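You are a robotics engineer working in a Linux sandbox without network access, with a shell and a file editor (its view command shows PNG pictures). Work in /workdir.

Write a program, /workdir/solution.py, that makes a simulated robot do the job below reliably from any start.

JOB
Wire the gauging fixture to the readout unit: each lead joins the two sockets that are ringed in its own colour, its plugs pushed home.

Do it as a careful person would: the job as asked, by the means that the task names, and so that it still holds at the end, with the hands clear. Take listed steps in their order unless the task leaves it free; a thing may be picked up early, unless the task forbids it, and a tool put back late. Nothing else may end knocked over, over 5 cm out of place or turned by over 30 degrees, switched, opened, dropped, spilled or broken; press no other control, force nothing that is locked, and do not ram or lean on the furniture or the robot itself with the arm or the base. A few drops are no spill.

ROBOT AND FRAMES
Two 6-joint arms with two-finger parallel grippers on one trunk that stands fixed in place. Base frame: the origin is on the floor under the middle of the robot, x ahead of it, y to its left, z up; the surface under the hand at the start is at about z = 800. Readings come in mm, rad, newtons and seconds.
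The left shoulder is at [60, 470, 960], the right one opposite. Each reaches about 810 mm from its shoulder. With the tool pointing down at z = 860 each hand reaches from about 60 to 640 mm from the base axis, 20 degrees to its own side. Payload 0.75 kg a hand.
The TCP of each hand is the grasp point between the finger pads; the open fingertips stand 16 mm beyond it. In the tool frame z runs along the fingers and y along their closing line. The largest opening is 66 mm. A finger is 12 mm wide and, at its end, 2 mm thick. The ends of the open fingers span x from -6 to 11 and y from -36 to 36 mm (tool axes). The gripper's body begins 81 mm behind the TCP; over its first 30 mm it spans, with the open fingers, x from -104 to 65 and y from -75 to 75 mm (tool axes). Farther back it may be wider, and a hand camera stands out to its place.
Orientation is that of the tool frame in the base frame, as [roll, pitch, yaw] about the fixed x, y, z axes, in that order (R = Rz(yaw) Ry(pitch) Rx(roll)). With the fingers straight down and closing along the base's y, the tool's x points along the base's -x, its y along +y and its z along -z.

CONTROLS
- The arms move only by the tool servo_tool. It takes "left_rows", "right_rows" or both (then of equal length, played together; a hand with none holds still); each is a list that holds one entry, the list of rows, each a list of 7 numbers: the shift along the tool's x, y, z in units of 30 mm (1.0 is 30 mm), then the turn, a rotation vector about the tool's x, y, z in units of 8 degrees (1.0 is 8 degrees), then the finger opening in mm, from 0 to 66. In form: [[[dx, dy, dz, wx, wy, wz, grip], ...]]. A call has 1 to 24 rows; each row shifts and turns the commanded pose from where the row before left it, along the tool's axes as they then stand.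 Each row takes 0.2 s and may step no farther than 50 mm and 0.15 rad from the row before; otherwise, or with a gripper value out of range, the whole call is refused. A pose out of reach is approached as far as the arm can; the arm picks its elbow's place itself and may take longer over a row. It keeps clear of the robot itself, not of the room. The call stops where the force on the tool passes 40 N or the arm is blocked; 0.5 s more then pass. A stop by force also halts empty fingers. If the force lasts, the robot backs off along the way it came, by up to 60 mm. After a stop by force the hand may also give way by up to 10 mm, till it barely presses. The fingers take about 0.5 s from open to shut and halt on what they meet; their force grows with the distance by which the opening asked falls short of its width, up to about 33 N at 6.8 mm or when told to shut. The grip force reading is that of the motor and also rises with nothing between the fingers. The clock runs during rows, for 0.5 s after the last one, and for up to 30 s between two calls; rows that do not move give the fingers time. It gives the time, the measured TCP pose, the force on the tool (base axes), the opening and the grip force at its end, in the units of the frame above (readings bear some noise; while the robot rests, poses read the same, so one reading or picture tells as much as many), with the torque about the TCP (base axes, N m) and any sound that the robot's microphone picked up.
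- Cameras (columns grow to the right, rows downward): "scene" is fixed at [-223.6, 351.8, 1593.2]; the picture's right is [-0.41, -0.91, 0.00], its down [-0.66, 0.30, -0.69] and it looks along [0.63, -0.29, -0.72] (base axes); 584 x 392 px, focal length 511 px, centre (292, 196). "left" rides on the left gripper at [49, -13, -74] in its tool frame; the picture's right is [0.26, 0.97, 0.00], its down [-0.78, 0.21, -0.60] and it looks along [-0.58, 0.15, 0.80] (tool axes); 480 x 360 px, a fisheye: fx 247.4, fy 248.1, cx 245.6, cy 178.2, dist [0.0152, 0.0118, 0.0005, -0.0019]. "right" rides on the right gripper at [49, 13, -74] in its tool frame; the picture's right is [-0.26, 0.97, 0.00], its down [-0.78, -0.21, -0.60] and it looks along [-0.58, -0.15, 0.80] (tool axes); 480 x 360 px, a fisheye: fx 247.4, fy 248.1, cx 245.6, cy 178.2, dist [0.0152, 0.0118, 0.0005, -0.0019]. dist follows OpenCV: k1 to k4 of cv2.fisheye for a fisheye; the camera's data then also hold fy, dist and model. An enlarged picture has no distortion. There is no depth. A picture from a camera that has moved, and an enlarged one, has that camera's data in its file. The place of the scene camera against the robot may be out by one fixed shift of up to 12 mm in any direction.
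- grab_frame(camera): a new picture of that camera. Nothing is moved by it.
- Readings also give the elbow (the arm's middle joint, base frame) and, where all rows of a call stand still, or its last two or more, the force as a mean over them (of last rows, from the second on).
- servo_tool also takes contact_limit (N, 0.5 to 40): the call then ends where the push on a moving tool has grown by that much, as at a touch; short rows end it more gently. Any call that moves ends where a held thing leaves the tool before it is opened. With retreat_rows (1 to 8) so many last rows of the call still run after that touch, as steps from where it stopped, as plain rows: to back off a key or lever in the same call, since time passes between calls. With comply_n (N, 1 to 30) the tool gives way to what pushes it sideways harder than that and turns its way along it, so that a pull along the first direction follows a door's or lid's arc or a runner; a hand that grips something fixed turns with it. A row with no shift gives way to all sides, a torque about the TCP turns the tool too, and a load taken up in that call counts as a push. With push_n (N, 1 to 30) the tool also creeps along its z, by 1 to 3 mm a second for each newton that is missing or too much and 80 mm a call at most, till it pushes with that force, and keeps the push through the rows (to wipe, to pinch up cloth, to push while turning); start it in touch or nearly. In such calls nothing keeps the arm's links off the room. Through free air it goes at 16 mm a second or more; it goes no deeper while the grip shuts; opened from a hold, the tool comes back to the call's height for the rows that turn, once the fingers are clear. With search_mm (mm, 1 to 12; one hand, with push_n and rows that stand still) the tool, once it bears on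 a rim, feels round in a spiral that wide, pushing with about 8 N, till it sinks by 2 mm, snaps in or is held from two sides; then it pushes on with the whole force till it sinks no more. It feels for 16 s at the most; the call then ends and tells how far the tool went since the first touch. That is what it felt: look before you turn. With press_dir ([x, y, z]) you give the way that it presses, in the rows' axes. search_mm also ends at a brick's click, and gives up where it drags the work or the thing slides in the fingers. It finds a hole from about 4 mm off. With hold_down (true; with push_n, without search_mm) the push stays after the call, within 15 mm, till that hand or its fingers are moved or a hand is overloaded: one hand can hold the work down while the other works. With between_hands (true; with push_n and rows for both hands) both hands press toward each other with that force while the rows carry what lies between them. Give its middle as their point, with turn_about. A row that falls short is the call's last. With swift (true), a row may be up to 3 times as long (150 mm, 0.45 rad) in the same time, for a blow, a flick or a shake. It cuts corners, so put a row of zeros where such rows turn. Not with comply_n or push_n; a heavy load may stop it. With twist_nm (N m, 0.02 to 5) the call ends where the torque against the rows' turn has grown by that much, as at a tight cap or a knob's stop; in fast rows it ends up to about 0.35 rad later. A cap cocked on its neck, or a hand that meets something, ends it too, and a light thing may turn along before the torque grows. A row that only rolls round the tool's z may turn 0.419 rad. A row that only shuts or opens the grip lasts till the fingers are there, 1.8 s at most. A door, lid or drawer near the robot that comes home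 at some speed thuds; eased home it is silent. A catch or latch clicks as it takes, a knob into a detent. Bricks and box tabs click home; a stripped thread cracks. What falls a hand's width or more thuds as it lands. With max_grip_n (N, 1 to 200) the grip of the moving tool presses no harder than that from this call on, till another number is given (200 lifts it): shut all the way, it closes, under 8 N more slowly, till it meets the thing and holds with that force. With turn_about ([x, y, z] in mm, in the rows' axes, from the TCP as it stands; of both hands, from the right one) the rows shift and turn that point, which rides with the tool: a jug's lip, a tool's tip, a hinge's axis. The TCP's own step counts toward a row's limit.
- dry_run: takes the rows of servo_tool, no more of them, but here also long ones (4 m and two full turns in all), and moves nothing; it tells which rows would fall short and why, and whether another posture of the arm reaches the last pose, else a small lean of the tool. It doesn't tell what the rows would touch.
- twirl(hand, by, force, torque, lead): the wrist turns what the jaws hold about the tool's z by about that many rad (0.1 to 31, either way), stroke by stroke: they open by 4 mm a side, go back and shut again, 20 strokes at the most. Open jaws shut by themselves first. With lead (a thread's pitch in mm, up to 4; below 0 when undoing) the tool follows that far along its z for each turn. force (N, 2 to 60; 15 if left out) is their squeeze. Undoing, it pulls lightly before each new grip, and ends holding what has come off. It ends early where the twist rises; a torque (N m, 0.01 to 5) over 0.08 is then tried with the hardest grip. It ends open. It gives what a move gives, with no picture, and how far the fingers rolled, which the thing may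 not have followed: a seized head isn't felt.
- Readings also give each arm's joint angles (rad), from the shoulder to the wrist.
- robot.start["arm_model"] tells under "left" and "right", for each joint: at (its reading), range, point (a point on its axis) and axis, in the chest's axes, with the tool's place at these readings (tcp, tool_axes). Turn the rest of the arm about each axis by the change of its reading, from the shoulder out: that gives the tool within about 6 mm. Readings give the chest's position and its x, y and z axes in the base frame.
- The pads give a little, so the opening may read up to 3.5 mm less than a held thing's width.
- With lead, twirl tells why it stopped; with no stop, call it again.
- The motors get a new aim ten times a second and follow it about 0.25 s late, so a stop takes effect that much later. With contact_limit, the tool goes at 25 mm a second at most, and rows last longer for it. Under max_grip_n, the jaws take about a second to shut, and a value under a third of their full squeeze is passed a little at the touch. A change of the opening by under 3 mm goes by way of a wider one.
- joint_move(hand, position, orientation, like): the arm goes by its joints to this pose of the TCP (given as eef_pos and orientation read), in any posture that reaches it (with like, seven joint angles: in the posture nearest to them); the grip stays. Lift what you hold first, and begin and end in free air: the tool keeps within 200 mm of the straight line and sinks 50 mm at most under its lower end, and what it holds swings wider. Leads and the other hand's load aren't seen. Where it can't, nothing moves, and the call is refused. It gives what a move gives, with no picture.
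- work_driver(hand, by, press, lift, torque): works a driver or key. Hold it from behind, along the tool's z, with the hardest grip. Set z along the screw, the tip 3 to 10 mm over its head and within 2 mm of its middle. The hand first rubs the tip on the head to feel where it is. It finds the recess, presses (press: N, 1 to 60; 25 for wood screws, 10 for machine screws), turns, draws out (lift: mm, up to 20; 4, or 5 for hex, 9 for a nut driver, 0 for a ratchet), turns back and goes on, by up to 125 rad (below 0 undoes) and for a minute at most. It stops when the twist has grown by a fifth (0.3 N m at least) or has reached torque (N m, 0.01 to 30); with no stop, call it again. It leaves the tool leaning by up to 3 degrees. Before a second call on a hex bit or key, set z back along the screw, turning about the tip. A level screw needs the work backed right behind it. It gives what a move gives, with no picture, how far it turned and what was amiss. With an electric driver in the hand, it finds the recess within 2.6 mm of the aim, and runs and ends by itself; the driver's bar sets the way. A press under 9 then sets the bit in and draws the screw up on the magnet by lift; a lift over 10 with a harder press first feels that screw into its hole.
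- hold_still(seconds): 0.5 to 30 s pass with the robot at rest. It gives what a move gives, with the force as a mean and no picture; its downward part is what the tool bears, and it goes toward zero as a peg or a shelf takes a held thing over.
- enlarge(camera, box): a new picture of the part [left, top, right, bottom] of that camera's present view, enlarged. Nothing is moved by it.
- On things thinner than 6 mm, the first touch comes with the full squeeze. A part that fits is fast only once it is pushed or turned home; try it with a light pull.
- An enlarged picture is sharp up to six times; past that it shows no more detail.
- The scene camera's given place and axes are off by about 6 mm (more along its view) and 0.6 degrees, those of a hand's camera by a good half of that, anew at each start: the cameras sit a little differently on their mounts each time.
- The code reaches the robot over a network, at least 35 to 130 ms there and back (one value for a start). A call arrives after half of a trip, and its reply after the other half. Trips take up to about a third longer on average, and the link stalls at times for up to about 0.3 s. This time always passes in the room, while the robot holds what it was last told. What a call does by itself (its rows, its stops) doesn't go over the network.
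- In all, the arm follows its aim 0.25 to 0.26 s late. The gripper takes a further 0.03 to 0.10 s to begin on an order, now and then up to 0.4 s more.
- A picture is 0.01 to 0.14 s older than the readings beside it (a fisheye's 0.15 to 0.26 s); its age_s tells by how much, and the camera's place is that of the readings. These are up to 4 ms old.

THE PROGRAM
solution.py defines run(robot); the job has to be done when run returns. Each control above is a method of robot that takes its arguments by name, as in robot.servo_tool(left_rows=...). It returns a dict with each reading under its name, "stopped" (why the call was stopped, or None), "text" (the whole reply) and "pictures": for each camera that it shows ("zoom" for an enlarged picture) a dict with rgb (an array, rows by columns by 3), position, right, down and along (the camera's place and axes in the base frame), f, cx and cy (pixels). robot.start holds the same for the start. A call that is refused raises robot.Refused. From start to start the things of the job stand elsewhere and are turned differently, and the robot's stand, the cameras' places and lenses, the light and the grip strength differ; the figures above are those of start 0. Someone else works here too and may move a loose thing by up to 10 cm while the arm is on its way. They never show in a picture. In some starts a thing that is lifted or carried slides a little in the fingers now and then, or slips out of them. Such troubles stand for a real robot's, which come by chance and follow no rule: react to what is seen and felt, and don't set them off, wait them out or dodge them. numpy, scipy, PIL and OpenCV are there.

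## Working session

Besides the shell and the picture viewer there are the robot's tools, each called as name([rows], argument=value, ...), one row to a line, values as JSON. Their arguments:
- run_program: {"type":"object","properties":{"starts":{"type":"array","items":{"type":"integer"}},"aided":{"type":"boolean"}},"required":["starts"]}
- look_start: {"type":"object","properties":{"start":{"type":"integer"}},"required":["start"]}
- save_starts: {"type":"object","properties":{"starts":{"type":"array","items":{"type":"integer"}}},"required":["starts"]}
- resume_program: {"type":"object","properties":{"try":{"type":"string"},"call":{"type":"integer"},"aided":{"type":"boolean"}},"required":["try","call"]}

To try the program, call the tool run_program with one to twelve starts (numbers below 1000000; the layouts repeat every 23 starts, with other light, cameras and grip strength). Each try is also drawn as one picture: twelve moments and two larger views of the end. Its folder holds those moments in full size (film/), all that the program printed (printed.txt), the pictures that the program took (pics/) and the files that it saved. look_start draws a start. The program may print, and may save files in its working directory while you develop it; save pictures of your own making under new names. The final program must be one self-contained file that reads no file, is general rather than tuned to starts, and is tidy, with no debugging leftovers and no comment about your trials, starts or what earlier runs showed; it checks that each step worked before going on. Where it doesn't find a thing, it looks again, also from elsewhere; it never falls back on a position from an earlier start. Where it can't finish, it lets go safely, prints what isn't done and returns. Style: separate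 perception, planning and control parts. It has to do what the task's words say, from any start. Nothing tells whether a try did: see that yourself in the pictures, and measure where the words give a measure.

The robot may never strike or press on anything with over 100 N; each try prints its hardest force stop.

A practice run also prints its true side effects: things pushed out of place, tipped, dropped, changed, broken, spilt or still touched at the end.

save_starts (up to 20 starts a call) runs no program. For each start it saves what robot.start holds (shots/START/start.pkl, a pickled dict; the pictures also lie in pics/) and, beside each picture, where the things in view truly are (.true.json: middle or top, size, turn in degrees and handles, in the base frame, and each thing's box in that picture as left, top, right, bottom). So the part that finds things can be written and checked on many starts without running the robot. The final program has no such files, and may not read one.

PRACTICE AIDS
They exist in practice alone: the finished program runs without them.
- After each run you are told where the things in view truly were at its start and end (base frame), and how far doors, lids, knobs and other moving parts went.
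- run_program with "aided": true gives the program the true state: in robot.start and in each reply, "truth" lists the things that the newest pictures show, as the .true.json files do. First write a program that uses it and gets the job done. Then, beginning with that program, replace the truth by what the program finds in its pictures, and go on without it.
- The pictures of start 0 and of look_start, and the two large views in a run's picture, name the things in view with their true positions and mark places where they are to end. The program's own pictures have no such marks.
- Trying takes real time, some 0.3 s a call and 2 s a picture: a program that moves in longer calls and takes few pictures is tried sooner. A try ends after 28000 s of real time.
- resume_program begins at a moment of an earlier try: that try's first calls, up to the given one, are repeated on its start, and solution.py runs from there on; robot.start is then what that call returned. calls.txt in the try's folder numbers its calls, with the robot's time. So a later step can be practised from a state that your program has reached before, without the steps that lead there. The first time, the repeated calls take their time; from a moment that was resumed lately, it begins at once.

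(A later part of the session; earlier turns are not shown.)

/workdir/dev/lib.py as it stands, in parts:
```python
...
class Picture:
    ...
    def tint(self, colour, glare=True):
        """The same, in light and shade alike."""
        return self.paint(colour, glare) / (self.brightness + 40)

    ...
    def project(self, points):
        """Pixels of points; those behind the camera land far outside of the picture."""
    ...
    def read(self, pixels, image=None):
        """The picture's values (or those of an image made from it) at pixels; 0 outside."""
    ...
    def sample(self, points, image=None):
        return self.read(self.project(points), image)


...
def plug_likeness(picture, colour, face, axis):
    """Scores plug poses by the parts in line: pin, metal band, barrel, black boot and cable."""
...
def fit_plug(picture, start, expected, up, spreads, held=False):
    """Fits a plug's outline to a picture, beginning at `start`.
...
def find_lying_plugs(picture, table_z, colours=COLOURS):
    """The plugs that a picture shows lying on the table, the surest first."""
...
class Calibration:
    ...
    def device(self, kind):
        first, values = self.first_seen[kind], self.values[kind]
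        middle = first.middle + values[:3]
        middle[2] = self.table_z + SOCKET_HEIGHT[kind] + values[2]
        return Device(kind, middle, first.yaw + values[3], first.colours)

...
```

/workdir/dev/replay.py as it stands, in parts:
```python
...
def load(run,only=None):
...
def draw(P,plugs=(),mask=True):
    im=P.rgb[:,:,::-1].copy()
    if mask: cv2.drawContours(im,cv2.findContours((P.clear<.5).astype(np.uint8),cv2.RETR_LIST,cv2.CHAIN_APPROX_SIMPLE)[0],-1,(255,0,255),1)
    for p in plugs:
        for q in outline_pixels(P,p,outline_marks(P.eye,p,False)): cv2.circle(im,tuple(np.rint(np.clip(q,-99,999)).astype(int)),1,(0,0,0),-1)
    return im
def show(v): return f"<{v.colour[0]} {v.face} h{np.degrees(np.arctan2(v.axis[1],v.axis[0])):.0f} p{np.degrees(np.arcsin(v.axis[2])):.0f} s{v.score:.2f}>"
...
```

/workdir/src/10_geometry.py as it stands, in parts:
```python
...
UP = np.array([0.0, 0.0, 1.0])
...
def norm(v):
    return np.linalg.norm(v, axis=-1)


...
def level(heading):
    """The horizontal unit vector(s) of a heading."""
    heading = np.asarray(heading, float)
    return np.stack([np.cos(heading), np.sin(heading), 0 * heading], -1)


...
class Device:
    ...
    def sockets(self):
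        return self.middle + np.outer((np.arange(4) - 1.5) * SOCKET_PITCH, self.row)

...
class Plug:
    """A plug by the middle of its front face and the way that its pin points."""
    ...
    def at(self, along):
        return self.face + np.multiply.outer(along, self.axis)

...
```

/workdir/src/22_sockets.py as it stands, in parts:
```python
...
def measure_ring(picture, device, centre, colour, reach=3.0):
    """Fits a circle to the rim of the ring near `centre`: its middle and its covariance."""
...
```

```bash
cd /workdir; grep -v ' fit \|connect\|withstands\|servo_tool  snap\|find_held' runs/015_start15/my.txt | cut -c1-190 | head -90
```

```text
 22  46.2 learn -> 8 
 22  46.2 survey fixture -> None <fixture [471.6 197.3 864.5] 0.004>[ 0.   0.5 -0.   2.   0.2  3.6  1.3  3.1 -6.4  1.  -0.6 -0.3]797.75
 42  91.0 learn -> 8 
 42  91.0 survey readout -> None <readout [452.2 -72.5 830.2] -0.006>[-0.   0.2 -0.4 -2.1 -1.5  0.7 -0.   1.7  0.4  0.8 -0.1  0.2]800.25
 45  99.8 note_plugs -> [<g [ 320.1 -138.2  806.4] h-91 p-1 s0.79> <b [ 379.8 -197.8  807.1] h-92 p1 s0.77> <r [ 342.1 -206.5  807. ] h-91 p0 s0.65> <y [ 427.1 -199.   806.7] h-86 p0 s0.50>]
 47 102.9 note_plugs -> [<b [ 380.1 -197.7  807.3] h-91 p1 s0.87> <y [ 428.  -198.8  807.5] h-83 p1 s0.43>] 
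 47 102.9 close_in <y [ 427.1 -199.   806.7] h-86 p0 s0.50> readout 21.00 -> [<y [ 428.  -198.8  807.5] h-83 p1 s0.43> <G r o21 lean30 roll-6>] 
 50 106.8 settle -> 0.57 [-0.2 -1.1 -0.3]
 52 109.7 take -> <y [16.8 -0.3 20.9] h1 p29 s0.43> 11.5
 55 116.8 line_up -> <I <y [16.2  0.7 20. ] h2 p28 s0.96> d[-0.  -0.4 -1.1] side[0.0, 0.0, 1.0]> 
 58 120.0 settle -> 1.98 [-0.6 -1.7 -0.9]
 59 122.0 enter -> True [-1.   1.9  5.6]  w11.5
 61 125.4 push -> True [-1.5  1.8 -0.8] snap w11.5
 67 135.9 note_plugs -> [<b [ 380.2 -197.4  807.4] h-90 p1 s0.86> <r [ 342.2 -206.3  807.5] h-91 p2 s0.85>] 
 67 135.9 close_in <b [ 380.1 -197.7  807.3] h-91 p1 s0.87> readout 21.00 -> [<b [ 380.2 -197.4  807.4] h-90 p1 s0.86> <G r o21 lean30 roll0>] 
 69 138.6 settle -> 0.64 [ 0.3 -0.5 -0.6]
 71 141.4 take -> <b [17.9  0.3 20.2] h-0 p29 s0.86> 11.5
 74 147.6 line_up -> <I <b [17.5  0.3 20.1] h1 p29 s0.98> d[-0.  -0.3 -1.1] side[0.0, 0.0, 1.0]> 
 77 150.8 settle -> 0.93 [ 1.9 -0.5  0.5]
 78 152.8 enter -> True [-1.1  1.4  6.9]  w11.5
 80 156.2 push -> True [-2.   1.5 -0.4] snap w11.5
 85 165.0 note_plugs -> [<r [ 341.9 -206.   807.4] h-92 p1 s0.86>] 
 85 165.0 close_in <r [ 342.2 -206.3  807.5] h-91 p2 s0.85> readout 21.00 -> [<r [ 341.9 -206.   807.4] h-92 p1 s0.86> <G r o21 lean30 roll-0>] 
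 88 168.6 settle -> 0.90 [1.1 0.5 0.7]
 90 171.4 take -> <r [18.1  1.1 21.8] h-0 p29 s0.86> 11.5
 93 177.7 line_up -> <I <r [17.4  0.4 21.6] h1 p29 s0.98> d[-0.  -0.1 -1.6] side[0.0, 0.0, 1.0]> 
 96 180.9 settle -> 2.08 [ 0.9 -1.1 -1.7]
 99 186.6 enter -> True [-1.3  1.7  5.9]  w11.5
100 188.4 push -> True [-1.8  1.4  0.2] snap w11.5
105 197.6 note_plugs -> [<g [ 320.4 -137.7  807.1] h-92 p1 s0.85>] 
105 197.6 close_in <g [ 320.1 -138.2  806.4] h-91 p-1 s0.79> readout 21.00 -> [<g [ 320.4 -137.7  807.1] h-92 p1 s0.85> <G r o21 lean30 roll-0>] 
107 200.2 settle -> 0.65 [-1.  -0.8 -0.4]
109 203.0 take -> <g [17.4 -0.9 20.3] h0 p30 s0.85> 11.5
112 209.2 line_up -> <I <g [17.   0.3 19.1] h1 p29 s0.90> d[-0.  -0.  -2.5] side[0.0, 0.0, 1.0]> 
114 211.5 settle -> 0.49 [-0.1  0.4 -0.1]
117 217.0 enter -> True [-1.5  2.5  5.7]  w11.5
118 219.0 push -> True [-1.6  2.3  0.4] snap w11.5
125 237.0 note_plugs -> [<r [332.9 306.5 807.1] h90 p1 s0.84> <b [368.6 325.3 807.1] h90 p1 s0.84> <g [318.6 323.2 806.8] h88 p1 s0.83> <y [387.4 314.2 806.6] h103 p-0 s0.71>] 
127 239.8 note_plugs -> [<r [333.3 305.6 806.5] h90 p1 s0.89> <b [368.7 324.3 806.3] h90 p-0 s0.86> <y [388.  313.5 806.1] h102 p1 s0.84> <g [316.4 321.9 807.3] h96 p2 s0.43>] 
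127 239.8 close_in <b [368.6 325.3 807.1] h90 p1 s0.84> fixture 21.00 -> [<b [368.7 324.3 806.3] h90 p-0 s0.86> <G l o17 lean30 roll0>] 
131 244.6 settle -> 1.26 [ 0.2  2.  -1. ]
133 247.3 take -> <b [16.4 -0.2 19.7] h-0 p31 s0.86> 11.5
136 254.8 line_up -> <I <b [18.   0.1 21.1] h-0 p29 s0.94> d[3.3 1.  0. ] side[-0.99, 0.11, 0.0]> 
137 256.1 settle -> 0.86 [-0.4 -0.7  1.2]
138 257.9 enter -> True [-0.4  2.7  5.6]  w11.5
139 259.7 push -> True [-0.3  2.5  0.1] snap w11.5
145 270.8 note_plugs -> [<r [333.2 306.  806. ] h90 p0 s0.87> <g [319.1 322.6 806.4] h87 p0 s0.84> <y [383.  313.3 806.1] h115 p1 s0.60>] 
145 270.8 close_in <g [316.4 321.9 807.3] h96 p2 s0.43> fixture 21.00 -> [<g [319.1 322.6 806.4] h87 p0 s0.84> <G l o16 lean30 roll0>] 
148 274.5 settle -> 0.96 [-1.7 -0.5  0.6]
150 277.2 take -> <g [17.9  1.6 22.3] h-0 p30 s0.84> 11.5
153 283.5 line_up -> <I <g [19.2  0.2 22.5] h-0 p28 s0.98> d[ 2.9 -2.9  0. ] side[-0.41, 0.91, 0.0]> 
155 285.8 settle -> 0.91 [-0.5  0.4 -1.9]
159 293.7 enter -> True [0.1 2.3 4.8]  w11.5
160 295.7 push -> True [0.2 1.4 0.1] snap w11.5
165 304.8 note_plugs -> [<y [384.2 313.5 806.8] h115 p1 s0.94> <r [334.8 306.5 807.5] h91 p0 s0.77>] 
165 304.8 close_in <y [383.  313.3 806.1] h115 p1 s0.60> fixture 21.00 -> [<y [384.2 313.5 806.8] h115 p1 s0.94> <G l o21 lean14 roll6>] 
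168 308.5 settle -> 0.98 [-0.5  0.9 -0.9]
170 311.3 take -> <y [18.   0.2 15.5] h-0 p13 s0.94> 11.5
173 317.6 line_up -> <I <y [17.6  0.5 18.3] h0 p15 s0.96> d[0. 0. 0.] side[-0.21, 0.98, 0.0]> 
175 320.2 settle -> 0.79 [-0.1 -0.4 -1.8]
178 325.6 enter -> True [1.8 0.3 5.6]  w11.5
179 327.1 push -> True [2.2 0.2 0.2] snap w11.5
185 340.2 note_plugs -> [<r [334.3 306.4 806.6] h91 p-0 s0.87>] 
185 340.2 close_in <r [334.8 306.5 807.5] h91 p0 s0.77> fixture 21.00 -> [<r [334.3 306.4 806.6] h91 p-0 s0.87> <G l o21 lean30 roll-0>] 
187 342.9 settle -> 0.79 [ 0.4  0.3 -0.8]
189 345.6 take -> <r [17.9 -0.4 20.5] h0 p31 s0.87> 11.3
192 352.5 line_up -> <I <r [19.4  0.2 20.7] h-0 p28 s0.98> d[ 3.4 -2.3  0. ] side[-0.41, 0.91, 0.0]> 
193 353.8 settle -> 0.91 [-0.7  0.3  1.4]
197 361.8 enter -> True [0.3 2.1 4.9]  w11.5
198 363.7 push -> True [ 0.4  2.4 -0.4] snap w11.3
207 382.7 inspect -> {'green': np.float64(-1.1443789554891737), 'yellow': np.float64(-2.726091710117771), 'blue': np.float64(0.066375425440242), 'red': np.float64(1.7412112405952485)} 
211 395.1 inspect -> {'green': np.float64(1.0391237394903594), 'red': np.float64(0.8366604026741075), 'blue': np.float64(0.710452321164754), 'yellow': np.float64(0.6139232296326532)} 
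213 403.4 cpu 13
```

```bash
cd /workdir; grep -v ' fit \|withstands\|servo_tool  snap\|find_held\|settle' runs/015_start6/my.txt | cut -c1-170 | head -48
```

```text
 22  46.8 learn -> 8 
 22  46.8 survey fixture -> None <fixture [425.8 158.  868.9] -0.005>[ 0.   0.1 -0.2 -0.9  1.6  0.1 -2.2  0.5  8.2 -0.   0.6  0.1]801.75
 42  92.9 learn -> 8 
 42  92.9 survey readout -> None <readout [ 397.3 -117.7  827.6] -0.008>[-0.1  0.4 -0.1 -1.  -1.4 -5.7 -4.2  5.2 -3.7  0.3 -0.2  0.4]798.83
 45 101.5 note_plugs -> [<y [ 364.4 -248.   805. ] h-91 p-0 s0.74> <r [ 317.  -238.7  805.8] h-87 p1 s0.69> <b [ 330.  -244.2  805.8] h-90 p0 s0.46>] 
 47 104.3 note_plugs -> [<y [ 364.9 -247.6  805.5] h-91 p0 s0.90> <b [ 330.6 -243.9  805.6] h-89 p1 s0.82> <r [ 316.7 -238.5  806.2] h-92 p2 s0.58>] 
 47 104.3 close_in <y [ 364.4 -248.   805. ] h-91 p-0 s0.74> readout 21.00 -> [<y [ 364.9 -247.6  805.5] h-91 p0 s0.90> <G r o21 lean30 roll-6>] 
 51 109.8 take -> <y [17.4 -1.4 22.6] h0 p30 s0.90> 11.5
 54 116.6 line_up -> <I <y [17.2  0.1 22.9] h0 p29 s0.92> d[ 0.   0.5 -0.8] side[0.0, 0.0, 1.0]> 
 58 121.8 enter -> True [0.9 0.9 6.3]  w11.5
 59 123.6 push -> True [0.6 0.6 1.2] snap w11.5
 62 127.1 connect readout yellow -> None 
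 65 133.3 note_plugs -> [<r [ 317.2 -238.4  805.7] h-88 p1 s0.79> <b [ 331.2 -243.8  805.2] h-87 p0 s0.69>] 
 65 133.3 close_in <b [ 330.6 -243.9  805.6] h-89 p1 s0.82> readout 21.00 -> [<b [ 331.2 -243.8  805.2] h-87 p0 s0.69> <G r o16 lean30 roll0>] 
 71 140.8 take -> <b [16.7  3.5 23. ] h-0 p29 s0.69> 11.5
 73 146.2 line_up -> <I <b [16.8  0.1 23.4] h0 p30 s0.98> d[ 0.   0.4 -0.2] side[0.0, 0.0, 1.0]> 
 76 150.4 enter -> True [0.3 0.1 7.4]  w11.5
 77 152.2 push -> True [0. 0. 1.] snap w11.5
 80 155.9 connect readout blue -> None 
 82 161.4 note_plugs -> [<r [ 315.5 -239.   805.7] h-88 p1 s0.86>] 
 82 161.4 close_in <r [ 317.2 -238.4  805.7] h-88 p1 s0.79> readout 21.00 -> [<r [ 315.5 -239.   805.7] h-88 p1 s0.86> <G r o21 lean30 roll0>] 
 86 166.7 take -> <r [18.1 -0.6 19.9] h-0 p29 s0.86> 11.5
 88 171.7 line_up -> <I <r [17.7  0.  20.2] h0 p29 s0.98> d[ 0.   0.6 -0.3] side[0.0, 0.0, 1.0]> 
 90 174.8 enter -> True [1.1 0.4 7.2]  w11.5
 91 176.4 push -> True [0.5 0.1 1. ] snap w11.5
 94 179.7 connect readout red -> None 
 96 185.1 note_plugs -> [] 
 98 187.9 note_plugs -> [] 
100 191.4 note_plugs -> [] 
102 196.0 note_plugs -> [] 
105 203.8 note_plugs -> [] 
109 216.0 note_plugs -> [<g [256.1 205.5 805.4] h95 p0 s0.71> <y [345.9 269.7 805.4] h98 p0 s0.53> <r [286.7 280.4 805.3] h89 p-0 s0.42>] 
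112 226.8 note_plugs -> [] 
114 230.0 note_plugs -> [] 
117 239.7 note_plugs -> [<g [256.6 205.5 805.7] h92 p0 s0.85> <y [344.6 270.1 804.9] h101 p-1 s0.77> <r [286.7 280.4 805.6] h89 p0 s0.72> <b [318.1 285.5 805.7] h88 p1 s0
119 242.4 note_plugs -> [] 
123 253.1 note_plugs -> [] 
127 264.9 note_plugs -> [<b [319.8 286.7 805.6] h84 p1 s0.44> <y [343.6 270.1 805.3] h107 p0 s0.42>] 
129 267.8 note_plugs -> [<r [285.2 281.5 805.6] h90 p0 s0.68> <b [316.7 286.4 805.5] h89 p1 s0.56> <y [345.2 271.6 805.1] h99 p-0 s0.55>] 
129 267.8 connect readout green -> None 
132 279.2 note_plugs -> [<r [285.9 281.  804.8] h89 p-1 s0.83> <b [318.5 285.5 805.4] h83 p-0 s0.50>] 
132 279.2 close_in <b [316.7 286.4 805.5] h89 p1 s0.56> fixture 21.00 -> [<b [318.5 285.5 805.4] h83 p-0 s0.50> <G l o21 lean30 roll0>] 
136 284.9 take -> <b [17.4 -0.  19.9] h0 p30 s0.50> 11.5
139 292.2 line_up -> <I <b [16.4  0.3 20.1] h1 p33 s0.94> d[ 0.1 -0.4  0. ] side[-0.99, 0.11, 0.0]> 
142 296.4 enter -> True [-0.3  0.8  6. ]  w11.5
143 298.2 push -> True [-0.6  0.6 -0. ] snap w11.5
146 301.9 connect fixture blue -> None 
149 308.8 note_plugs -> [<g [256.4 205.2 805.4] h93 p-0 s0.72>] 
```

```bash
cd /workdir; python dev/replay.py 015_start6 45 96 98 100 132 109; cat > dev/res.py <<'E'
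import sys; sys.path.insert(0,'/workdir/dev')
from replay import *
np.set_printoptions(precision=2)
def collect(run):
    txt=open(glob.glob(f'/workdir/runs/{run}*')[0]+'/my.txt').read().splitlines()
    ns={int(l.split()[0]) for l in txt if ' find_held_plug ' in l}; end=max(int(l.split()[0]) for l in txt if ' survey ' in l)
    L,cal,Ps=load(run,lambda n:n in ns or n<=end)
    return L,cal,Ps,end
if __name__=='__main__':
  for run in sys.argv[1:]:
    L,cal,Ps,end=collect(run)
    for n,P in Ps.items():
        k='fixture' if P.hand=='left' else 'readout'; d=cal.device(k); out=[]
        for i,c in enumerate(d.colours):
            r=measure_ring(P,d,d.sockets[i],c,reach=3 if n<=end else 5)
            if r: out.append((P.project(r[0])-P.project(d.sockets[i]))/P.focal[0]*norm(r[0]-P.eye))
        print(n,P.hand[0],P.joints,*out)
E
python dev/res.py 015_start15
```

```text
6 l [ 1.27  0.09  2.   -1.08  1.04 -1.28] [-0.3  -0.49] [-0.4 -0.3] [-0.3  -0.05] [-0.43  0.27]
8 l [ 0.84  0.58  1.04 -0.41  1.59 -2.43] [0.26 0.47] [0.24 0.26] [ 0.24 -0.09] [ 0.12 -0.34]
10 l [ 0.44 -0.06  2.16  0.63  0.43 -2.7 ] [ 0.2  -0.42] [ 0.22 -0.03] [0.22 0.32] [0.25 0.52]
13 l [ 0.22  0.29  1.61  0.65  1.15 -0.19] [ 0.16 -0.62] [0.36 0.02] [0.47 0.72] [0.38 1.26]
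15 l [0.42 0.76 0.65 0.26 1.85 0.89] [ 0.11 -0.22] [0.08 0.09] [-0.02  0.16] [-0.19  0.22]
17 l [ 0.9   0.47  1.25 -0.52  1.44  0.92] [0.1  0.58] [-0.04  0.17] [-0.17 -0.07] [-0.41 -0.49]
20 l [ 0.34 -0.06  2.26  1.16  0.44  2.49] [-0.01 -0.18] [-0.12 -0.04] [-0.03  0.36] [-0.09  0.72]
22 l [0.33 0.35 1.4  0.4  1.29 2.81] [ 0.19 -0.09] [-0.   -0.02] [0.   0.26]
27 r [ 1.27  0.16  2.08 -1.16  0.98 -1.15] [-0.12 -0.36] [-0.08 -0.17] [-0.   -0.28] [ 0.16 -0.05]
29 r [ 1.27  0.52  1.62 -1.    1.18 -1.58] [ 0.08 -0.14] [ 0.13 -0.04] [0.09 0.07] [0.16 0.16]
31 r [ 1.27  0.82  1.06 -0.85  1.58 -1.6 ] [ 0.09 -0.14] [-0.08  0.16] [-0.03  0.33] [0.05 0.48]
33 r [ 1.    0.11  2.29 -1.84  0.38 -0.57] [-0.11  0.46] [-0.1   0.22] [-0.03 -0.04]
36 r [0.64 0.15 1.94 0.46 0.51 0.6 ] [0.24 0.01] [0.08 0.07] [-0.13  0.1 ] [-0.26 -0.02]
38 r [ 1.17  0.88  0.8  -0.69  1.69  1.88] [-0.09  0.09] [-0.03  0.16] [0.25 0.15] [0.52 0.3 ]
40 r [ 1.06  0.42  1.47 -0.53  1.11  2.12] [-0.17 -0.25] [-0.11 -0.06] [ 0.02 -0.02] [ 0.15 -0.  ]
42 r [ 0.97  0.11  2.12 -1.07  0.38  2.02] [0.32 0.13] [ 0.14 -0.04] [-0.1  -0.07] [-0.37  0.01]
55 r [ 1.09  0.73  1.29 -0.52  0.98 -1.79] [0.78 0.73] [0.8  0.51]
74 r [ 1.05  0.61  1.5  -0.56  0.87 -1.74] [0.63 0.71] [0.66 0.48] [0.78 0.44]
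93 r [ 1.01  0.52  1.68 -0.59  0.8  -1.71] [0.65 1.1 ] [0.69 0.9 ] [1.02 0.82]
112 r [ 0.96  0.44  1.83 -0.65  0.71 -1.69] [0.74 1.46] [1.04 1.38]
136 l [ 0.93  0.37  1.91 -1.6   0.69  2.01] [0.08 2.16]
153 l [ 0.36  0.29  2.05  1.64  0.67 -2.22] [0.17 1.97] [0.47 2.65] [0.36 4.15]
173 l [ 0.14  0.41  2.    1.65  1.17 -2.44] [-0.49  0.93]
192 l [ 0.14  0.24  2.12  1.5   0.81 -2.24] [-0.26  0.56] [1.11 2.  ] [1.3  2.72]
```

View /workdir/view/a.png

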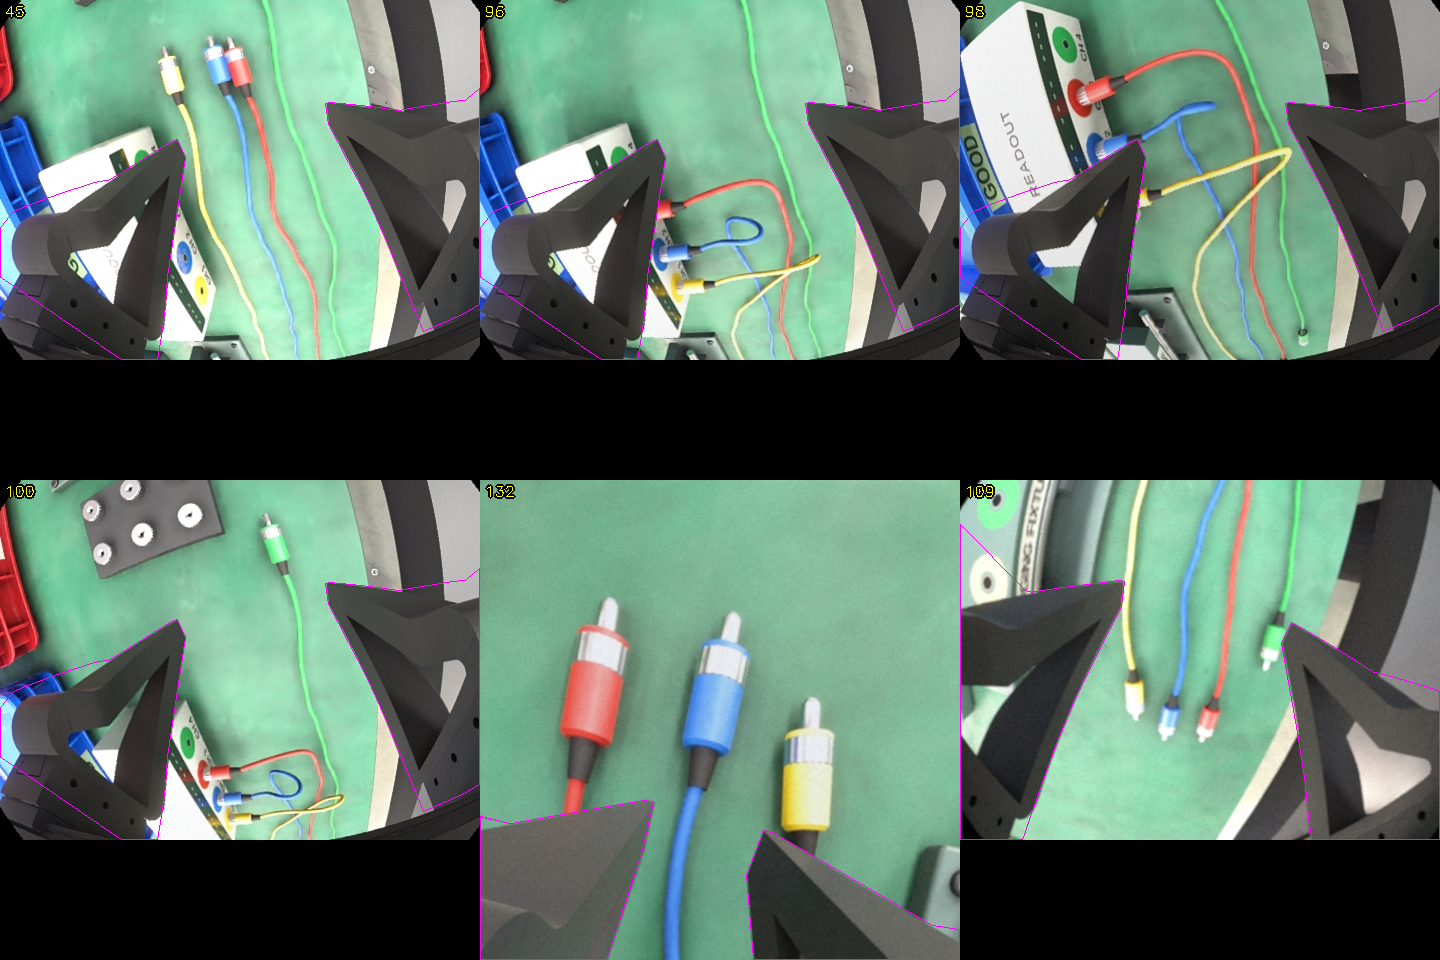

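```bash
cd /workdir; python dev/res.py 015_start6 014 | cut -c1-110; grep ' fit ' runs/015_start*/my.txt | cut -d: -f2; python - <<'E'
import sys; sys.path.insert(0,'dev')
from replay import *
np.set_printoptions(precision=2)
L,cal,Ps=load('015_start6',lambda n:n in(100,132))
P=Ps[100]; p=Plug('green',np.array([292,-322,805.5]),level(np.radians(-86)))
f=fit_plug(P,p,p,UP,[5,5,.4,.3,.02]); print(show(f),plug_likeness(P,'green',f.face,f.axis))
print(P.sample(f.at(np.array([4.,-5,-13,-22,-31,-42]))).round().astype(int).tolist(), P.sample(f.at(-17.)+np.array([[-9,0,0],[9,0,0]])).round().astype(int).tolist())
print(P.sample(f.at(-17.)+np.outer(np.arange(-14,15,2),[1,0,0]),P.tint('green')))
P=Ps[132]
for f in find_lying_plugs(P,cal.table_z): print(show(f),plug_likeness(P,f.colour,f.face,f.axis))
cv2.imwrite('view/a.png',draw(P,find_lying_plugs(P,cal.table_z)))
E
```

```text
6 l [ 1.26  0.08  2.01 -1.09  1.03 -1.29] [ 0.15 -0.07] [ 0.25 -0.06] [ 0.14 -0.21] [ 0.2  -0.48]
8 l [ 0.92 -0.18  2.48 -1.72  0.31 -1.17] [-0.2  0.2] [0.04 0.24] [-0.03 -0.05] [ 0.   -0.07]
10 l [ 1.2   0.81  0.93 -0.79  1.85 -1.52] [-0.24 -0.05] [-0.25  0.03] [-0.   -0.05] [-0.23  0.31]
12 l [ 0.37  0.33  1.49  0.53  1.33 -2.35] [0.12 0.19] [0.05 0.13] [-0.14  0.1 ] [-0.25  0.25]
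14 l [ 0.71 -0.19  2.29  0.01  0.3  -1.84] [ 0.12 -0.25] [ 0.11 -0.22] [ 0.11 -0.1 ] [ 0.06 -0.12]
17 l [0.59 0.17 1.62 0.2  1.13 1.  ] [0.14 0.29] [ 0.01 -0.  ] [-0.09 -0.17] [-0.24 -0.17]
19 l [0.58 0.73 0.71 0.22 1.9  1.14] [0.03 0.14] [-0.05 -0.05] [-0.11 -0.08] [-0.09 -0.09]
22 l [ 0.49 -0.18  2.45  1.53  0.33  1.76] [-0.12  0.05] [ 0.02 -0.02]
27 r [ 1.27  0.17  2.05 -1.16  0.99 -1.14] [0.12 0.18] [0.04 0.19] [0.05 0.18] [-0.04  0.12]
29 r [ 1.31  0.73  1.2  -0.8   1.64 -1.46] [0.08 0.11] [0.07 0.14] [0.14 0.15] [0.02 0.31]
31 r [ 1.04 -0.05  2.51 -2.04  0.41 -0.78] [-0.27 -0.28] [ 0.1  -0.19] [ 0.13 -0.14] [-0.04 -0.33]
34 r [ 1.12  0.54  1.25 -0.49  1.49  1.17] [0.04 0.12] [-0.09  0.11] [-0.04  0.13] [0.05 0.14]
36 r [ 1.19  0.94  0.71 -0.66  1.92  1.45] [0.15 0.14] [-0.02  0.21] [-0.09  0.28]
38 r [ 1.29  0.38  1.7  -0.83  1.22  2.58] [ 0.2  -0.38] [ 0.01 -0.11] [-0.09 -0.04] [ 0.06 -0.09]
40 r [ 1.1  -0.02  2.28 -1.13  0.52  2.26] [-0.07 -0.11] [-0.24 -0.15] [-0.16 -0.08] [ 0.13 -0.09]
42 r [ 0.7  -0.05  2.19  0.33  0.42  0.84] [-0.18  0.06] [-0.28  0.14] [-0.12  0.04] [ 0.24 -0.18]
54 r [ 1.16  0.54  1.64 -0.64  0.87 -1.47] [-0.26  0.61] [-0.39  0.7 ]
73 r [ 1.12  0.46  1.79 -0.65  0.8  -1.46] [-0.28  0.16] [-0.43  0.27] [-0.42  0.4 ]
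88 r [ 1.06  0.36  1.97 -0.73  0.71 -1.41] [-0.55  0.32] [-0.56  0.41] [-0.52  0.51]
139 l [ 1.09  0.38  1.89 -1.45  0.78  2.06] [-0.46 -0.08] [-0.33  0.13]
156 l [ 0.52  0.22  2.15  1.87  0.52 -2.27] [-0.03  0.01] [-0.52 -0.03] [-1.05 -0.13]
172 l [ 0.29  0.28  2.14  1.7   0.92 -2.36] [ 0.11 -0.05] [-0.46 -0.18]
189 l [ 0.22  0.24  2.15  1.5   0.89 -2.26] [-0.29 -0.17] [-0.77 -0.39]
6 l [ 1.26  0.09  2.01 -1.09  1.03 -1.29] [-0.21 -0.21] [0.25 0.24]
8 l [ 0.69 -0.33  2.52 -1.1   0.36 -0.91] [ 0.12 -0.07] [ 0.06 -0.  ] [ 0.11 -0.09] [ 0.15 -0.01]
10 l [ 0.65  0.4   1.27 -0.26  1.6  -2.52] [0.13 0.15] [-0.03  0.01] [ 0.01 -0.16] [ 0.13 -0.05]
12 l [ 0.72 -0.09  2.02 -0.47  0.9  -2.74] [-0.06 -0.04] [-0.09  0.02] [-0.06  0.1 ] [-0.01 -0.11]
14 l [ 0.04 -0.01  2.    0.69  1.01 -2.85] [0.52 0.29]
17 l [0.39 0.68 0.81 0.08 1.95 0.41] [-0.17  0.09] [-0.13  0.05] [-0. -0.] [-0.09 -0.01]
19 l [0.42 0.08 1.71 0.05 1.17 0.91] [0.36 0.03] [ 0.29 -0.06] [ 0.11 -0.13]
22 l [ 0.08 -0.28  2.47  1.15  0.54  2.41] [-0.17 -0.26] [ 0.04 -0.19] [ 0.02 -0.27]
27 r [ 1.27  0.16  2.06 -1.16  0.98 -1.15] [-0.55 -0.15]
29 r [ 1.42  0.65  1.38 -0.95  1.32 -0.76] [-0.19  0.02] [-0.19  0.01] [-0.15  0.07] [-0.1  -0.06]
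31 r [ 1.16  0.15  2.26 -1.87  0.43 -0.93] [-0.06  0.  ] [-0.05  0.07] [ 0.03 -0.14] [0.37 0.14]
33 r [ 1.36  0.87  0.9  -0.79  1.63 -2.1 ] [-0.02  0.08] [ 0.11 -0.  ] [ 0.1  -0.01] [0.15 0.2 ]
36 r [ 1.21  0.91  0.6  -0.5   1.76  1.06] [ 0.35 -0.07] [ 0.16 -0.18] [ 0.11 -0.2 ] [ 0.12 -0.07]
38 r [ 1.35  0.6   1.33 -0.8   1.31  1.2 ] [-0.06  0.16] [-0.15  0.05] [-0.11  0.04] [-0.08  0.05]
40 r [0.88 0.14 1.94 0.17 0.45 1.08] [-0.11 -0.04] [-0.07  0.07] [0.09 0.24] [0.14 0.16]
42 r [ 1.32  0.38  1.72 -0.92  0.95  2.37] [-0.02 -0.  ] [-0.04 -0.01] [0.   0.03] [ 0.07 -0.01]
59 r [ 1.22  0.83  1.09 -0.51  1.11 -1.68] [0.12 0.15] [0.14 0.13]
81 r [ 1.2   0.71  1.33 -0.56  1.   -1.63] [0.05 0.03] [0.04 0.01] [0.2 0. ]
100 r [ 1.16  0.59  1.56 -0.61  0.9  -1.57] [-0.2   0.02] [-0.13 -0.01] [ 0.04 -0.04]
151 r [ 1.13  0.49  1.74 -0.66  0.81 -1.53] [-0.24 -0.02] [-0.06 -0.05]
476 l [ 0.44  0.15  2.28  2.11  0.56 -2.44] [0.25 0.22] [0.21 0.12]
495 l [ 0.24  0.19  2.22  1.65  0.82 -2.25] [0.39 0.28] [0.38 0.19]
1101 l [-0.01  0.17  2.23  1.49  0.99 -2.28] [0.59 0.17] [0.57 0.13] [0.52 0.06]
 22  46.2 fit -> 0.47 8
 22  46.2 fit -> 0.48 8
 22  46.2 fit -> 0.49 8
 42  91.0 fit -> 0.42 15
 42  91.0 fit -> 0.41 16
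 42  91.0 fit -> 0.41 16
 22  46.8 fit -> 0.25 5
 22  46.8 fit -> 0.23 8
 22  46.8 fit -> 0.24 8
 42  92.9 fit -> 0.24 12
 42  92.9 fit -> 0.26 16
 42  92.9 fit -> 0.26 16
<g [ 291.79 -321.96  805.8 ] h-86 p1 s0.92> 0.57001954
[[205, 203, 201], [254, 254, 255], [173, 254, 199], [172, 255, 197], [127, 126, 120], [140, 250, 168]] [[129, 188, 155], [88, 139, 109]]
[0.22 0.21 0.21 0.22 0.36 0.33 0.18 0.22 0.32 0.43 0.4  0.26 0.23 0.23 0.23]
<r [285.88 280.96 804.79] h89 p-1 s0.83> 0.7668904
<b [318.54 285.49 805.35] h83 p-0 s0.50> 0.7648963
```

View /workdir/view/a.png

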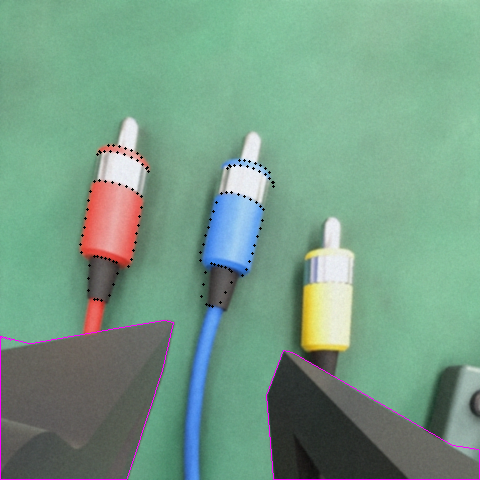

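```bash
cd /workdir; ls; wc -l src/*.py; cat src/10_geometry.py
```

```text
dev
pics
runs
shots
solution.py
src
start0
view
  229 src/10_geometry.py
  127 src/20_picture.py
  144 src/22_sockets.py
  223 src/24_plugs.py
  120 src/30_calibration.py
  255 src/40_planning.py
  263 src/50_control.py
  226 src/60_job.py
 1587 total
"""Wires the gauging fixture to the readout unit with the four coloured leads.

The hand cameras find the ringed sockets, and the same sightings calibrate the arms. Then each
plug is found, picked up with its pin in view of the camera, measured in the fingers, lined up
with the socket of its colour, pushed home and checked.

Parts: geometry, perception, calibration, planning, control and the job. Units: mm, rad, N.
"""
import functools
import itertools
from dataclasses import dataclass, field

import cv2
import numpy as np
from scipy.optimize import least_squares, linear_sum_assignment
from scipy.spatial.transform import Rotation

# ======================================================================================
# Geometry
# ======================================================================================

HANDS = ("left", "right")
COLOURS = ("red", "yellow", "green", "blue")
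UP = np.array([0.0, 0.0, 1.0])
TABLE_Z = 800.0

# A plug along its axis, measured from the face that meets the socket; the pin points to plus.
PLUG_RADIUS = 6.5
PIN_LENGTH = 9.0
COLLAR_END, BAND_END, BARREL_END, BOOT_END = -1.8, -8.8, -26.0, -36.0
GRIP_AT = -16.0
LEAD_LENGTH = 450.0

# Cross sections of a finger in the tool frame: z, the span in x, the span in y from its pad.
FINGER = ((15.7, (-2.5, 7.5), (0, 1.7)), (-20, (-15.2, 14.7), (3.5, 17.7)),
          (-35, (-20, 24), (5, 20)), (-50, (-26, 31), (7, 21)), (-66, (-26, 31), (7, 21)))

FINGERTIP = np.array([2.5, 0.0, 15.7])

# The rest of the hand as boxes in the tool frame: rail, camera, its bracket, motor and wrist.
HAND_BOXES = (((-18, -76, -105), (30, 76, -78)), ((45, -32, -100), (68, 32, -72)),
              ((-112, -22, -140), (-62, 22, -100)), ((-40, -40, -240), (40, 40, -105)))
CAMERA_PLACE, VIEW_ANGLE = np.array([49.0, 0.0, -74.0]), np.radians(13)

RING_RADIUS, SOCKET_PITCH = 14.0, 40.0
SOCKET_HEIGHT = {"fixture": 67.0, "readout": 29.5}

# Each device as boxes about the middle of its sockets; the large ones stand for what is behind and beside it.
DEVICE_BOXES = {
    "fixture": (((-16, -82, -67), (31, 82, 0)), ((-33, -92, -67), (48, 92, -59)),
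                ((110, -130, -67), (400, 300, 90)), ((-300, 330, -67), (400, 900, 20))),
    "readout": (((0, -88, -30), (70, 88, 37.5)), ((110, -400, -30), (400, 140, 50)),
                ((-300, -900, -30), (400, -360, 60)))}


def unit(v):
    v = np.asarray(v, float)
    return v / (np.linalg.norm(v, axis=-1, keepdims=True) + 1e-12)


def norm(v):
    return np.linalg.norm(v, axis=-1)


def rot(vector):
    return cv2.Rodrigues(np.asarray(vector, float))[0]


def rotvec(matrix):
    return Rotation.from_matrix(matrix).as_rotvec()


def frame(rotation, position):
    pose = np.eye(4)
    pose[:3, :3], pose[:3, 3] = rotation, position
    return pose


def inverse(pose):
    return frame(pose[:3, :3].T, -pose[:3, :3].T @ pose[:3, 3])


def apply(pose, points):
    return np.asarray(points, float) @ pose[:3, :3].T + pose[:3, 3]


def shifted(pose, shift):
    return frame(pose[:3, :3], pose[:3, 3] + shift)


def level(heading):
    """The horizontal unit vector(s) of a heading."""
    heading = np.asarray(heading, float)
    return np.stack([np.cos(heading), np.sin(heading), 0 * heading], -1)


def angle_between(a, b):
    return float(np.arccos(np.clip(unit(a) @ unit(b), -1, 1)))


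def wrap(angle):
    return (angle + np.pi) % (2 * np.pi) - np.pi


def grid(*axes):
    """All combinations of the given values, one to a row."""
    return np.stack(np.meshgrid(*axes, indexing="ij"), -1).reshape(-1, len(axes))


def finger_corners(width, side):
    """The four corners of each cross section of one finger, from its tip backward."""
    corners = np.array([grid(xs, ys, [z]) for z, xs, ys in FINGER])
    return (corners + [0, width / 2, 0]) * [1, side, 1]


@functools.lru_cache
def hand_points(opening):
    """Points all over the hand, in the tool frame."""
    fingers = [finger_corners(opening, side) for side in (-1, 1)]
    parts = [np.linspace(corners[:-1], corners[1:], 4).reshape(-1, 3) for corners in fingers]
    for low, high in HAND_BOXES:
        parts.append(grid(*[np.linspace(a, b, int((b - a) / 22) + 2) for a, b in zip(low, high)]))
    return np.concatenate(parts)


class Chain:
    """Kinematics of one arm, in terms of its six moving joints."""

    JOINTS = [0, 1, 3, 4, 5, 6]
    WEIGHT = np.array([1, 1, 1, 200, 200, 200.0])

    def __init__(self, start, hand):
        model = start["arm_model"][hand]
        chest = frame(np.array(start["chest axes"]).T, start["chest position"])
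        self.home = np.array(model["at"])[self.JOINTS]
        self.points = apply(chest, np.array(model["point"])[self.JOINTS])
        self.axes = unit(np.array(model["axis"])[self.JOINTS] @ chest[:3, :3].T)
        tool_axes = Rotation.from_matrix(np.array(model["tool_axes"]).T).as_matrix()
        self.tool = chest @ frame(tool_axes, model["tcp"])
        self.shoulder = self.points[1]

    def links(self, q):
        """The tool's pose, the joints' axes and a point on each."""
        turn, shift, axes, points = np.eye(3), np.zeros(3), [], []
        for axis, point, angle in zip(self.axes, self.points, q - self.home):
            axes.append(turn @ axis)
            points.append(turn @ point + shift)
            turn = turn @ rot(axis * angle)
            shift = points[-1] - turn @ point
        return frame(turn, shift) @ self.tool, np.array(axes), np.array(points)

    def pose(self, q):
        return self.links(q)[0]

    def jacobian(self, q):
        pose, axes, points = self.links(q)
        return pose, np.vstack([np.cross(axes, pose[:3, 3] - points).T, axes.T])

    def solve(self, goal, q):
        """Joint angles near q that give the goal pose, and how far they miss it."""
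        q, miss = np.array(q, float), np.inf
        for _ in range(40):
            pose, jacobian = self.jacobian(q)
            turn = rotvec(goal[:3, :3] @ pose[:3, :3].T)
            error = np.r_[goal[:3, 3] - pose[:3, 3], turn] * self.WEIGHT
            miss = norm(error)
            if miss < 0.005:
                break
            jacobian = jacobian * self.WEIGHT[:, None]
            damping = min(miss, 30.0) * 5 * np.eye(6)
            step = np.linalg.solve(jacobian.T @ jacobian + damping, jacobian.T @ error)
            q += step * min(1.0, 0.5 / np.abs(step).max())
        return q, miss

    def posture(self, goal):
        """The joint angles for a pose with the elbow up and the wrist bent forward, if any."""
        wrist = apply(goal @ inverse(self.tool), self.points[4]) - self.shoulder
        arm = norm(self.points[2] - self.shoulder) + norm(self.points[4] - self.points[2])
        if norm(wrist) > arm:
            return None
        q = np.array([np.arctan2(wrist[1], wrist[0]) * self.axes[0, 2], 0.2, 1.5, 0.0, 1.2, 0.0])
        q, miss = self.solve(goal, q)
        if wrap(q[4]) < 0:
            q = q * [1, 1, 1, 1, -1, 1] + [0, 0, 0, np.pi, 0, np.pi]
        return wrap(q) if miss < 0.1 else None


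@dataclass
class Device:
    """The fixture (sockets on top) or the readout (sockets in front): a row of four sockets."""

    kind: str
    middle: np.ndarray
    yaw: float
    colours: tuple = ()

    @property
    def row(self):
        return level(self.yaw + np.pi / 2)

    @property
    def inward(self):
        """The way that a plug goes in."""
        return -UP if self.kind == "fixture" else level(self.yaw)

    @property
    def sockets(self):
        return self.middle + np.outer((np.arange(4) - 1.5) * SOCKET_PITCH, self.row)

    def socket(self, colour):
        return self.sockets[self.colours.index(colour)]


@dataclass
class Plug:
    """A plug by the middle of its front face and the way that its pin points."""

    colour: str
    face: np.ndarray
    axis: np.ndarray
    score: float = 0.0

    def at(self, along):
        return self.face + np.multiply.outer(along, self.axis)

    def moved(self, pose):
        return Plug(self.colour, apply(pose, self.face), pose[:3, :3] @ self.axis, self.score)
```

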